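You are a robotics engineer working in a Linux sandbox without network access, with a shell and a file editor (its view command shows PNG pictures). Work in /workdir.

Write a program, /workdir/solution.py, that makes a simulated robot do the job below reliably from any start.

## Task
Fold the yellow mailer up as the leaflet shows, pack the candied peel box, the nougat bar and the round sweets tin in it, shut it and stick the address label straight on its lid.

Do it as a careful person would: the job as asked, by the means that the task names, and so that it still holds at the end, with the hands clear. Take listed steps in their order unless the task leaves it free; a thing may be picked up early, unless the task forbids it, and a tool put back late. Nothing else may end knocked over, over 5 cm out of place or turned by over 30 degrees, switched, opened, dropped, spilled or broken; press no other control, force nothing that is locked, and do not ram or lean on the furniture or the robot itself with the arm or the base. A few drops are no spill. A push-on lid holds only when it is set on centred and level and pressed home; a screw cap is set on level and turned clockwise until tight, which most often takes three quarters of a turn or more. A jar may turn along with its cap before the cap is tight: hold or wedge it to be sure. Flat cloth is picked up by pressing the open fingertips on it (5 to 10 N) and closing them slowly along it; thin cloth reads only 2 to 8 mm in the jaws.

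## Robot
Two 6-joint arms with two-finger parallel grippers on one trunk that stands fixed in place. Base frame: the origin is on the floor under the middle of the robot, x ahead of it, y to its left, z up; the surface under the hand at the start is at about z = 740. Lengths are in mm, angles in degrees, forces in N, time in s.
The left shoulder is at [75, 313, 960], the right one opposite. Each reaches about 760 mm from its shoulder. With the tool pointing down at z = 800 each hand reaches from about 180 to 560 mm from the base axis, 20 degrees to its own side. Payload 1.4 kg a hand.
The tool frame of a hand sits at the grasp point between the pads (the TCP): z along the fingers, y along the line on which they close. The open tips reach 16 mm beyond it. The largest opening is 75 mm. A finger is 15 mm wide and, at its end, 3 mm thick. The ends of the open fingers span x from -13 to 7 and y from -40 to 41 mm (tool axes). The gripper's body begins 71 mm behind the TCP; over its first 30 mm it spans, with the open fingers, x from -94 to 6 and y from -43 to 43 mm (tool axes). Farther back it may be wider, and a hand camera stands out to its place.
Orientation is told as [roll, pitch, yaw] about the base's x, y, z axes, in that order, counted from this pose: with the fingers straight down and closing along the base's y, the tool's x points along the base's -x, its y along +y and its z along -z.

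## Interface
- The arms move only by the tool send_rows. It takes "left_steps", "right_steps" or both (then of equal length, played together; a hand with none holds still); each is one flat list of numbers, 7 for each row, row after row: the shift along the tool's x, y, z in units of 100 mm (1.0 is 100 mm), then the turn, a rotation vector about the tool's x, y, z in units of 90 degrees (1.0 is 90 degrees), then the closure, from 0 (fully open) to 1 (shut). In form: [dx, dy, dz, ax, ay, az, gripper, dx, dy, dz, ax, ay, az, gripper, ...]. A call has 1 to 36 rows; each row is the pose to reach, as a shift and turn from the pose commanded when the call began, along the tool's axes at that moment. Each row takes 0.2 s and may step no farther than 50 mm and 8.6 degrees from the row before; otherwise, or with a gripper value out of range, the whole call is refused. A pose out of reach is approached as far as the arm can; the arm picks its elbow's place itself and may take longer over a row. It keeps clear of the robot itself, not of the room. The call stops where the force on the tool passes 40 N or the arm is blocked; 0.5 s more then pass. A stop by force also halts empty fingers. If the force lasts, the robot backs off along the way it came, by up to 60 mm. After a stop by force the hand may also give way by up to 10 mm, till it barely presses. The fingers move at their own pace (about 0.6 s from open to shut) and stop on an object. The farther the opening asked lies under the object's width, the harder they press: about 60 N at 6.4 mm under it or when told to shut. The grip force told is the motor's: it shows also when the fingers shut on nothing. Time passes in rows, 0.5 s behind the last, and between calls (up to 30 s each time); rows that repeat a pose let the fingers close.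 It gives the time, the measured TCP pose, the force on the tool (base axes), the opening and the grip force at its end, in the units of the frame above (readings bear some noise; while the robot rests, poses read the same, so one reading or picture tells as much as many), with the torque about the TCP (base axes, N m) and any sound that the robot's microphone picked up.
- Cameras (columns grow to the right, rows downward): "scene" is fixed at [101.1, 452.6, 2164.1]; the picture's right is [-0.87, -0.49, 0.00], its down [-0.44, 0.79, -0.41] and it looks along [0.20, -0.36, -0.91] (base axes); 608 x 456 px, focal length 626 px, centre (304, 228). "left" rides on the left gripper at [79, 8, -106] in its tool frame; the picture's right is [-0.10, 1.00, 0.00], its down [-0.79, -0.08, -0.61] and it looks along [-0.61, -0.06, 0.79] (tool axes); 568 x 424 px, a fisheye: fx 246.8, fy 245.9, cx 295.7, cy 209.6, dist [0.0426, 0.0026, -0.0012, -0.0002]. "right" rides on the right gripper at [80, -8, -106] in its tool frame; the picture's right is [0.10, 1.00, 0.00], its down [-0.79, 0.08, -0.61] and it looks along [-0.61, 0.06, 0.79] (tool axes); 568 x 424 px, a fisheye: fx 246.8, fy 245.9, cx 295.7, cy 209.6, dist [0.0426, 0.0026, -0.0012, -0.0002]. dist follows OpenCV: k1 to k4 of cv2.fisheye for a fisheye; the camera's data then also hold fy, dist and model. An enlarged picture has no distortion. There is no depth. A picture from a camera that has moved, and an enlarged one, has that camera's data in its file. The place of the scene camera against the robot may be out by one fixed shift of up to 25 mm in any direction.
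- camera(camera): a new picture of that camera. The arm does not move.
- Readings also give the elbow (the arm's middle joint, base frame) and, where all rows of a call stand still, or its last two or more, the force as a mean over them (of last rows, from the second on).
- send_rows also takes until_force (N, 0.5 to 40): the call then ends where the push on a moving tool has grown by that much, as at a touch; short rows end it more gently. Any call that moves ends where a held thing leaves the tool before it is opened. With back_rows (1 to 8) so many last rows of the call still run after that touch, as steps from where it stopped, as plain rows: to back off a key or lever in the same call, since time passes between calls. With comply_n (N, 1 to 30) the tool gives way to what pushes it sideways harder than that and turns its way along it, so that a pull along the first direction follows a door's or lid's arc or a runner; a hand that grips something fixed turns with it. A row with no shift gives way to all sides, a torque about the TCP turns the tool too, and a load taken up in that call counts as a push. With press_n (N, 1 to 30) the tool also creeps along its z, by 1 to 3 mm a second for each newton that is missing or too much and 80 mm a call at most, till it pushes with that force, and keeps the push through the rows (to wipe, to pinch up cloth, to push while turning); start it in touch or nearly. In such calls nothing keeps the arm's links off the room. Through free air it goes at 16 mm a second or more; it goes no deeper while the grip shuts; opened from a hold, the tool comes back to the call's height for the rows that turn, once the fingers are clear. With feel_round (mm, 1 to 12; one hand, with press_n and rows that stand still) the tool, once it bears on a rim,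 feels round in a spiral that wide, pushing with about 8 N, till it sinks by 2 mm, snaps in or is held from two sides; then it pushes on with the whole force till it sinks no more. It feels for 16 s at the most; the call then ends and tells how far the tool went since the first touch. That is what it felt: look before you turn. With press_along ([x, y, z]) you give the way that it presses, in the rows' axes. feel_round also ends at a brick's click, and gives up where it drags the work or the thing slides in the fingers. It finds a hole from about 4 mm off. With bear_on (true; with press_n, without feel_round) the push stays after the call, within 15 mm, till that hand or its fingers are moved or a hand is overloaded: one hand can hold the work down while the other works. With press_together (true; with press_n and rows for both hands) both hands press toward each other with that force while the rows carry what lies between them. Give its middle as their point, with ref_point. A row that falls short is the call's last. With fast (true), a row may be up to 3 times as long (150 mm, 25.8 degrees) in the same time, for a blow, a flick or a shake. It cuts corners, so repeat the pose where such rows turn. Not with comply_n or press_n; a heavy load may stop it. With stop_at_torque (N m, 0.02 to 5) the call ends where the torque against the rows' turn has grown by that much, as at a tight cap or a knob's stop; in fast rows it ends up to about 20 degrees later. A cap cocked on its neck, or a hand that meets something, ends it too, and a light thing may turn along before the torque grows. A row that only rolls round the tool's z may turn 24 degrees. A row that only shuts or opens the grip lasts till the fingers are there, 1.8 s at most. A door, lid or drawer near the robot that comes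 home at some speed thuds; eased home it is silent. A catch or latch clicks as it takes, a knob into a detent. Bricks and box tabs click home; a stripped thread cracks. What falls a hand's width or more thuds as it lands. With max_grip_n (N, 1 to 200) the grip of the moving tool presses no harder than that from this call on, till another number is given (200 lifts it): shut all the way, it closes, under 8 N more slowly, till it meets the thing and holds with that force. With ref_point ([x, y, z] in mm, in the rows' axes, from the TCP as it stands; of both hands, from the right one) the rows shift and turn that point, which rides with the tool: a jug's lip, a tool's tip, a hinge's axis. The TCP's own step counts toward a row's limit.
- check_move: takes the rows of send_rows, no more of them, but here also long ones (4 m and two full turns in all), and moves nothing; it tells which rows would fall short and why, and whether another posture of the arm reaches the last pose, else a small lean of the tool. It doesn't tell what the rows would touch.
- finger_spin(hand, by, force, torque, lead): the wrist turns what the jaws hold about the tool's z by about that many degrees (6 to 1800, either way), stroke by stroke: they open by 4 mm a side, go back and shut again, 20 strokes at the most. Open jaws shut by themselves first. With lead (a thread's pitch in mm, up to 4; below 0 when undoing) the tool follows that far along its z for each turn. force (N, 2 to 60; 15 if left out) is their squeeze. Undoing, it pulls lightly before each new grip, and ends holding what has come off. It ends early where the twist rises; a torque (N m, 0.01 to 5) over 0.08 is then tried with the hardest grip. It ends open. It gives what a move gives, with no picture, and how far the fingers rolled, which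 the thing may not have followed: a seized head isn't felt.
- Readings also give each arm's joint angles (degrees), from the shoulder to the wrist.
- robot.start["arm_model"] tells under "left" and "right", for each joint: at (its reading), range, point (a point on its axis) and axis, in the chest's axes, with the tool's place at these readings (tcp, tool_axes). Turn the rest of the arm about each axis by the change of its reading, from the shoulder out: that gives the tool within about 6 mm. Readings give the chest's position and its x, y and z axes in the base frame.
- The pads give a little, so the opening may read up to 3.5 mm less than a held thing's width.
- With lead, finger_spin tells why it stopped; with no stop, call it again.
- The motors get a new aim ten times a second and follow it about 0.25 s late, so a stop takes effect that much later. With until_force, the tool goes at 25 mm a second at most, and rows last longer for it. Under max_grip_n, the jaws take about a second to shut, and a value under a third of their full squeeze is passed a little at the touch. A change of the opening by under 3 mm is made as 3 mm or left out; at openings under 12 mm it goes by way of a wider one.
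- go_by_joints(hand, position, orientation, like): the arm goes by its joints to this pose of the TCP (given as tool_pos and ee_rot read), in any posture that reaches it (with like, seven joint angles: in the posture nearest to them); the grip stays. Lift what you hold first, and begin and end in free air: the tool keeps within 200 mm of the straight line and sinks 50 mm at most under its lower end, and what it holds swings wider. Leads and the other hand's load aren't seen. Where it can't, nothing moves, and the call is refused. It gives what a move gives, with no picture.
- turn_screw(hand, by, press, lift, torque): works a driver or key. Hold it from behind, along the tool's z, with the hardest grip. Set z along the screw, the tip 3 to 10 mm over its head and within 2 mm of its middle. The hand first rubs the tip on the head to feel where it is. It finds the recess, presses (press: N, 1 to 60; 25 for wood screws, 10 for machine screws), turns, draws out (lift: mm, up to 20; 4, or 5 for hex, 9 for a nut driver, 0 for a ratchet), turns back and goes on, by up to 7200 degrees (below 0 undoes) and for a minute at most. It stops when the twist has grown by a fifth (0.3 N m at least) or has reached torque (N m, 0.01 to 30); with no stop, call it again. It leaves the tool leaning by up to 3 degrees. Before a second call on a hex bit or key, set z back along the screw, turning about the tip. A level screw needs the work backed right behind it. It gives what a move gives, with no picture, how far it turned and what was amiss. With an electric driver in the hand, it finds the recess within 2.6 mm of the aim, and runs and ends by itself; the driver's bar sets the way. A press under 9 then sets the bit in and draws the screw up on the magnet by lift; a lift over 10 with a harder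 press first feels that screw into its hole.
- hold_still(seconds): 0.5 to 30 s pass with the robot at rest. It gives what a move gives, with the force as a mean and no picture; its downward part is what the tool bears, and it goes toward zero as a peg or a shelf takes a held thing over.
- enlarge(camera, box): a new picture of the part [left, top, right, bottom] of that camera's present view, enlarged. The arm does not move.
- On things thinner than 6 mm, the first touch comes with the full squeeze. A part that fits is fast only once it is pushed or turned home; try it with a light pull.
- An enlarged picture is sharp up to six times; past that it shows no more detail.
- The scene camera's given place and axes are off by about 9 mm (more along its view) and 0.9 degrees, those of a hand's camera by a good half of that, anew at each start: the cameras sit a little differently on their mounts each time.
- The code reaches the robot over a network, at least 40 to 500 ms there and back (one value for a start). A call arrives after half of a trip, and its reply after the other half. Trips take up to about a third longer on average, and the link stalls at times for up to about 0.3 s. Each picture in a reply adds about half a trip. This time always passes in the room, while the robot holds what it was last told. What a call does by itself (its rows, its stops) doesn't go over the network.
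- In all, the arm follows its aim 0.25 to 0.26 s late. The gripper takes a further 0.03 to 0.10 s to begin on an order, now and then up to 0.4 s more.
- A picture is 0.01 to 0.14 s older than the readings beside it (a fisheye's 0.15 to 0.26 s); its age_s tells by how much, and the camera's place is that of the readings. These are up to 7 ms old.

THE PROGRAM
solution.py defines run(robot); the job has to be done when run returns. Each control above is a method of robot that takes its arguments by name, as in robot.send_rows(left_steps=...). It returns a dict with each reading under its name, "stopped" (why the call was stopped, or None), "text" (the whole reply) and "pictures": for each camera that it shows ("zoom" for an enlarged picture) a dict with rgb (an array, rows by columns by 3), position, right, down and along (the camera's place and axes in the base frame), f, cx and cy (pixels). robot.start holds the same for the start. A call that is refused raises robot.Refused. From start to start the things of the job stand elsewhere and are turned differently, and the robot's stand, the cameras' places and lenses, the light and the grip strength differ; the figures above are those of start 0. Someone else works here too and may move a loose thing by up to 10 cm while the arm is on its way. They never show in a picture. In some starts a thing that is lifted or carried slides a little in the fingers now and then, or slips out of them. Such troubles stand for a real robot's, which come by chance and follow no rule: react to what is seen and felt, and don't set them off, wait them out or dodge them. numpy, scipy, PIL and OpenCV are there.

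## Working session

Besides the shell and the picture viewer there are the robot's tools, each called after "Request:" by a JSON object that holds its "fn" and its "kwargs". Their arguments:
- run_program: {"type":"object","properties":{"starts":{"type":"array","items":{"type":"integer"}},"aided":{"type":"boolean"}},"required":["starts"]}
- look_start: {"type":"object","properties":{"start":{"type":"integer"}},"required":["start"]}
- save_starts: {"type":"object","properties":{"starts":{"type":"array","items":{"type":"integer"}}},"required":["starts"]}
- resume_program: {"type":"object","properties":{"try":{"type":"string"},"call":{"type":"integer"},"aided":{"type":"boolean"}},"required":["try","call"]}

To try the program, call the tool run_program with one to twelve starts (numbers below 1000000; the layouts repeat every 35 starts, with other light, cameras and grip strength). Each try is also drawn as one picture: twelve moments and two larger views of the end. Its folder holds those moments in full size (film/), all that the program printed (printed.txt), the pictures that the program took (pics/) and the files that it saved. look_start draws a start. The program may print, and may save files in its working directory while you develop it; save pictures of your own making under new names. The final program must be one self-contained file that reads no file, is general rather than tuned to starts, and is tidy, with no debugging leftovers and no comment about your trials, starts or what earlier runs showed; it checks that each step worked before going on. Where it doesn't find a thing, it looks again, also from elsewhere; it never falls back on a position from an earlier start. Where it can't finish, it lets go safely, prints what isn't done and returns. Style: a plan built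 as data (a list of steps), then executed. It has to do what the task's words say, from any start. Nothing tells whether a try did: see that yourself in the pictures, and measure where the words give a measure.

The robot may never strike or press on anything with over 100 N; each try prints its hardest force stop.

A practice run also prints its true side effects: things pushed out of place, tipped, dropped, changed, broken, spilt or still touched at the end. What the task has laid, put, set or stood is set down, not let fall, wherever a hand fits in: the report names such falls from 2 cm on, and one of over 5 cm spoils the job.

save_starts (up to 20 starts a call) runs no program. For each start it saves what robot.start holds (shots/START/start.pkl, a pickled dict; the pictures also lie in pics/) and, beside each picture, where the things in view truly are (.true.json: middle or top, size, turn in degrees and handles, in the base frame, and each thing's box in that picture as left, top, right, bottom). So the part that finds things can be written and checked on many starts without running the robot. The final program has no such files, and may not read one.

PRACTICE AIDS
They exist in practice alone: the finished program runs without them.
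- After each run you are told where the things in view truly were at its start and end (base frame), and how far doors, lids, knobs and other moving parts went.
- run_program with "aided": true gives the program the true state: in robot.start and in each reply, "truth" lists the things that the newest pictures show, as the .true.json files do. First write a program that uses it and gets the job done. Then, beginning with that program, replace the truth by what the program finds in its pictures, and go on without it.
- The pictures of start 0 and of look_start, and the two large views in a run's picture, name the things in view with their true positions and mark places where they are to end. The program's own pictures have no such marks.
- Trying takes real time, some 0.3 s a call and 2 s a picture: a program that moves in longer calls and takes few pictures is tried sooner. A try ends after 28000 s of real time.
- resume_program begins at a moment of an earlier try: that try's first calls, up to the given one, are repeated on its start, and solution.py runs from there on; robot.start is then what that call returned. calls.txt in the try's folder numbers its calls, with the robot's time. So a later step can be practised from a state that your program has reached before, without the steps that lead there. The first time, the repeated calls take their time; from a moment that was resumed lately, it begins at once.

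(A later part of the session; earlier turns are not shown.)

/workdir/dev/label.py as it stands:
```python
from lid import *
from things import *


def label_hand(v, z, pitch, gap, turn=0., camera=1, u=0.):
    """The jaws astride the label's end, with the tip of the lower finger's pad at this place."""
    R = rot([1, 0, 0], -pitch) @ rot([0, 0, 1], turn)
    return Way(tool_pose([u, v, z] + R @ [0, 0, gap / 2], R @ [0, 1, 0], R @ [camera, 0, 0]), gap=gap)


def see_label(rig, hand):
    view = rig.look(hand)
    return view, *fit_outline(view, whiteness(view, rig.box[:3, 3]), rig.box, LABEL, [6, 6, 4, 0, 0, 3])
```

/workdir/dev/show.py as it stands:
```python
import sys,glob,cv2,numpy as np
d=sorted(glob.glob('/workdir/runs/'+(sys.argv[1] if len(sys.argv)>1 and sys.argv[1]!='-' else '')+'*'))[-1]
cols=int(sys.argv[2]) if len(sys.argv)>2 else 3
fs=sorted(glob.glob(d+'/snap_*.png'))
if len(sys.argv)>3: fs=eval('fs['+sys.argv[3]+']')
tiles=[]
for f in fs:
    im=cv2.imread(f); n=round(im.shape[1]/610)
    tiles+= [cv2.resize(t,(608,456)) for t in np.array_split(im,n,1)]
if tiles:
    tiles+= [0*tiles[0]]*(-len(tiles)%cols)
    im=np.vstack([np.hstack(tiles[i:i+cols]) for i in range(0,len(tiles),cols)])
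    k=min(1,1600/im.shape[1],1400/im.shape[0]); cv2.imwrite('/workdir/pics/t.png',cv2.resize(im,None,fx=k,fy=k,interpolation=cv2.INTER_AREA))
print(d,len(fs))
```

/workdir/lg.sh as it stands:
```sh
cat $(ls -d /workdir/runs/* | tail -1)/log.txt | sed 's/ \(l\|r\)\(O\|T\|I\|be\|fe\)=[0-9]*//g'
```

Request:
{"fn": "resume_program", "kwargs": {"try": "046_start14", "call": 351, "aided": true}}

```text
start 14: the program ran to its end; ended at 923 s after 32 calls; force stops 0; side effects: parcel label is still touched; picture: runs/048_start14/film.png
truly, at the start (base frame, mm): yellow mailer middle [435.0, -54.0, 741.0], turned -87.0 degrees; candied peel box middle [536.0, 330.0, 757.0], turned -19.0 degrees; yellow mailer inside top [439.0, -54.0, 743.0], turned -87.0 degrees; nougat bar middle [556.0, 408.0, 757.0], turned -12.0 degrees; round sweets tin middle [516.0, 253.0, 757.0], turned -15.0 degrees; address label middle [438.0, -421.0, 815.0], turned -90.0 degrees; yellow mailer right front ear middle [352.0, -168.0, 741.0], turned to -0.0 degrees (shut 90.0, open 0.0); yellow mailer front wall middle [345.0, -59.0, 741.0], turned to 0.0 degrees (shut 90.0, open 0.0); yellow mailer right outer wall middle [442.0, -179.0, 741.0], turned to -0.0 degrees (shut 90.0, open 0.0); yellow mailer right wall top middle [444.0, -219.0, 741.0], turned to 0.0 degrees (shut 90.0, open 0.0); yellow mailer left front ear middle [340.0, 50.0, 741.0], turned to -0.0 degrees (shut 90.0, open 0.0); yellow mailer right inner wall middle [446.0, -258.0, 741.0], turned to 0.0 degrees (shut 90.0, open 0.0); yellow mailer right back ear middle [530.0, -158.0, 741.0], turned to 0.0 degrees (shut 90.0, open 0.0); yellow mailer back wall middle [525.0, -49.0, 741.0],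 turned to -0.0 degrees (shut 90.0, open 0.0); yellow mailer left outer wall middle [428.0, 70.0, 741.0], turned to -0.0 degrees (shut 90.0, open 0.0); yellow mailer left wall top middle [426.0, 110.0, 741.0], turned to 0.0 degrees (shut 90.0, open 0.0)
truly, at the end (base frame, mm): candied peel box middle [536.0, 330.0, 757.0], turned -19.0 degrees; nougat bar middle [556.0, 408.0, 757.0], turned -12.0 degrees; round sweets tin middle [516.0, 253.0, 757.0], turned -15.0 degrees; address label middle [429.0, -422.0, 880.0], turned -91.0 degrees; yellow mailer right wall top middle [412.0, -62.0, 815.0], turned to 82.2 degrees (shut 90.0, open 0.0); yellow mailer right lid wing middle [413.0, -54.0, 786.0], turned to 89.2 degrees (shut 90.0, open 0.0); yellow mailer lid middle [408.0, 24.0, 813.0], turned to 90.1 degrees (shut 90.0, open 0.0); yellow mailer right inner wall middle [412.0, -58.0, 780.0], turned to 97.2 degrees (shut 90.0, open 0.0); yellow mailer right outer wall middle [412.0, -65.0, 778.0], turned to 89.7 degrees (shut 90.0, open 0.0); yellow mailer tuck flap middle [356.0, 21.0, 779.0], turned to 89.6 degrees (shut 90.0, open 0.0); yellow mailer front wall middle [353.0, 21.0, 778.0], turned to 89.3 degrees (shut 90.0, open 0.0); label feeder middle [481.0, -421.0, 777.0], turned -90.0 degrees; yellow mailer left wall top middle [404.0, 109.0, 815.0], turned to 88.1 degrees (shut 90.0, open 0.0); blue t-shirt middle [741.0, -401.0, 776.0], its own corners (two of the hem, then the upper outer ends) [[662.0, -405.0, 745.0], [734.0, -397.0, 745.0], [790.0, -499.0, 745.0], [686.0, -324.0, 745.0]], the middle of its top edge [825.0, -424.0, 749.0], 20% lying open; t-shirt basket middle [738.0, -410.0, 775.0], turned -90.0 degrees; order board middle [536.0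, 330.0, 744.0], turned -15.0 degrees
truly, parts that move: yellow mailer right front ear turns from 90 (shut) to 0 (open) degrees: -0 at the start, -0 to -0 on the way, -0 at the end; yellow mailer front wall turns from 90 (shut) to 0 (open) degrees: 0 at the start, 0 to 89.3 on the way, 89.3 at the end; yellow mailer right outer wall turns from 90 (shut) to 0 (open) degrees: -0 at the start, -0 to 89.7 on the way, 89.7 at the end; yellow mailer right wall top turns from 90 (shut) to 0 (open) degrees: 0 at the start, 0 to 82.2 on the way, 82.2 at the end; yellow mailer left front ear turns from 90 (shut) to 0 (open) degrees: -0 at the start, -0 to 89.5 on the way, 89.5 at the end; yellow mailer right inner wall turns from 90 (shut) to 0 (open) degrees: 0 at the start, 0 to 97.2 on the way, 97.2 at the end; yellow mailer right back ear turns from 90 (shut) to 0 (open) degrees: 0 at the start, 0 to 0 on the way, 0 at the end; yellow mailer back wall turns from 90 (shut) to 0 (open) degrees: -0 at the start, -0 to 91 on the way, 91 at the end
```

```bash
cd /workdir; sh lg.sh | cut -c1-200; python3 dev/show.py - 3
```

```text
[ 428.2 -420.8  815. ] -90.74222273627026 0.9553571428571429 [([438.0, -421.0, 815.0], -90.0, 0, [60.0, 80.0, 0.0], [814.0, 816.0])]
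-16.911069108472304
hand [ 2.8 -1.1 -0.2  0.   0.  -0.1] 0.9553571428571429
==  call 361 t=899.5 B=91 F=89 box=408,24,-87,t0 lid=90 tuck flap=90
367 under r:(3,-26,-1) e(3,-3,-1) L(-1,-30) w29.6 f2 | B=91 F=89 box=408,24,-87,t0 lid=90 rW=89 tuck flap=90
     [([438.0, -421.0, 815.0], -90.0, 0, [60.0, 80.0, 0.0], [814.0, 816.0])]
371 lifted r:(-1,-22,13) e(-1,-2,-0) L(0,-30) w15.6 f3 | B=91 F=89 box=408,24,-87,t0 lid=90 rW=89 tuck flap=90
     [([441.0, -421.0, 824.0], -90.0, 0, [60.0, 80.0, 0.0], [815.0, 833.0])]
375 shut r:(-1,-20,14) e(-1,7,5) L(-0,-31) w0.4 f3 | B=91 F=89 box=408,24,-87,t0 lid=90 rW=89 tuck flap=90
     [([444.0, -421.0, 827.0], -90.0, 2, [60.0, 80.0, 0.0], [815.0, 839.0])]
==  call 375 t=911.2 B=91 F=89 box=408,24,-87,t0 lid=90 rW=89 tuck flap=90
379 up r:(-1,-22,34) e(-1,-2,-1) L(-0,-30) w0.4 f2 | B=91 F=89 box=408,24,-87,t0 lid=90 rW=89 tuck flap=90
     [([441.0, -421.0, 837.0], -90.0, 31, [60.0, 80.0, 0.0], [815.0, 859.0])]
383 up r:(-1,-22,90) e(-1,-2,0) L(-0,-30) w0.4 f2 | B=91 F=89 box=408,24,-87,t0 lid=90 rW=89 tuck flap=90
     [([429.0, -422.0, 880.0], -91.0, 62, [60.0, 80.0, 0.0], [845.0, 915.0])]
==  call 383 t=920.7 B=91 F=89 box=408,24,-87,t0 lid=90 rW=89 tuck flap=90
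/workdir/runs/048_start14 5
```

View /workdir/pics/t.png

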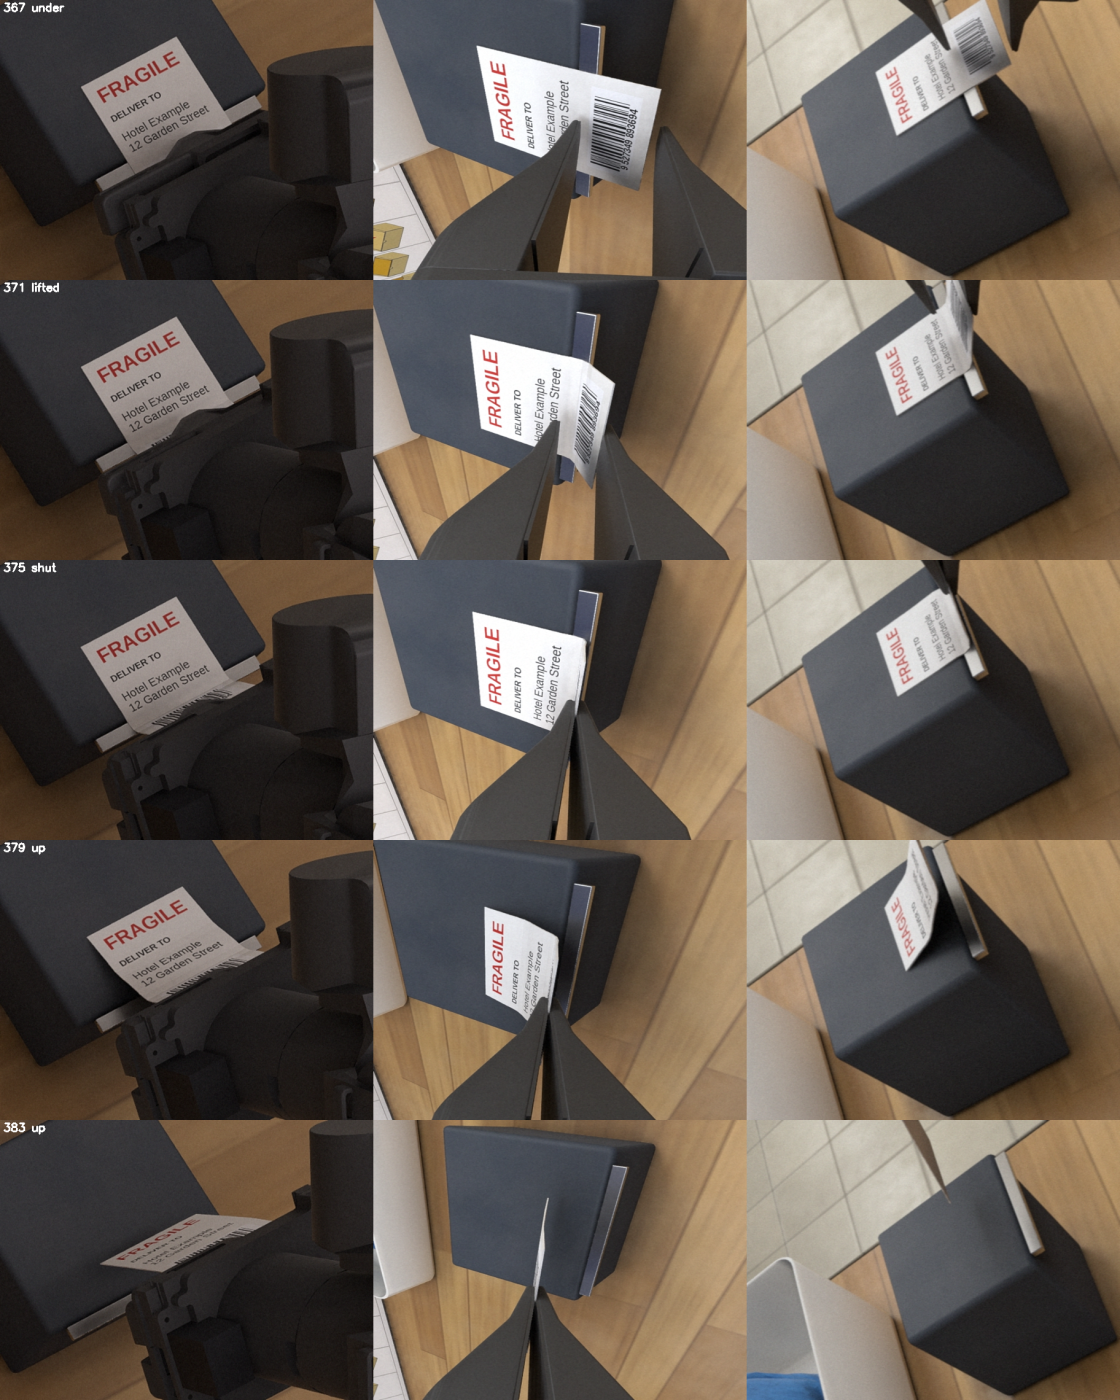

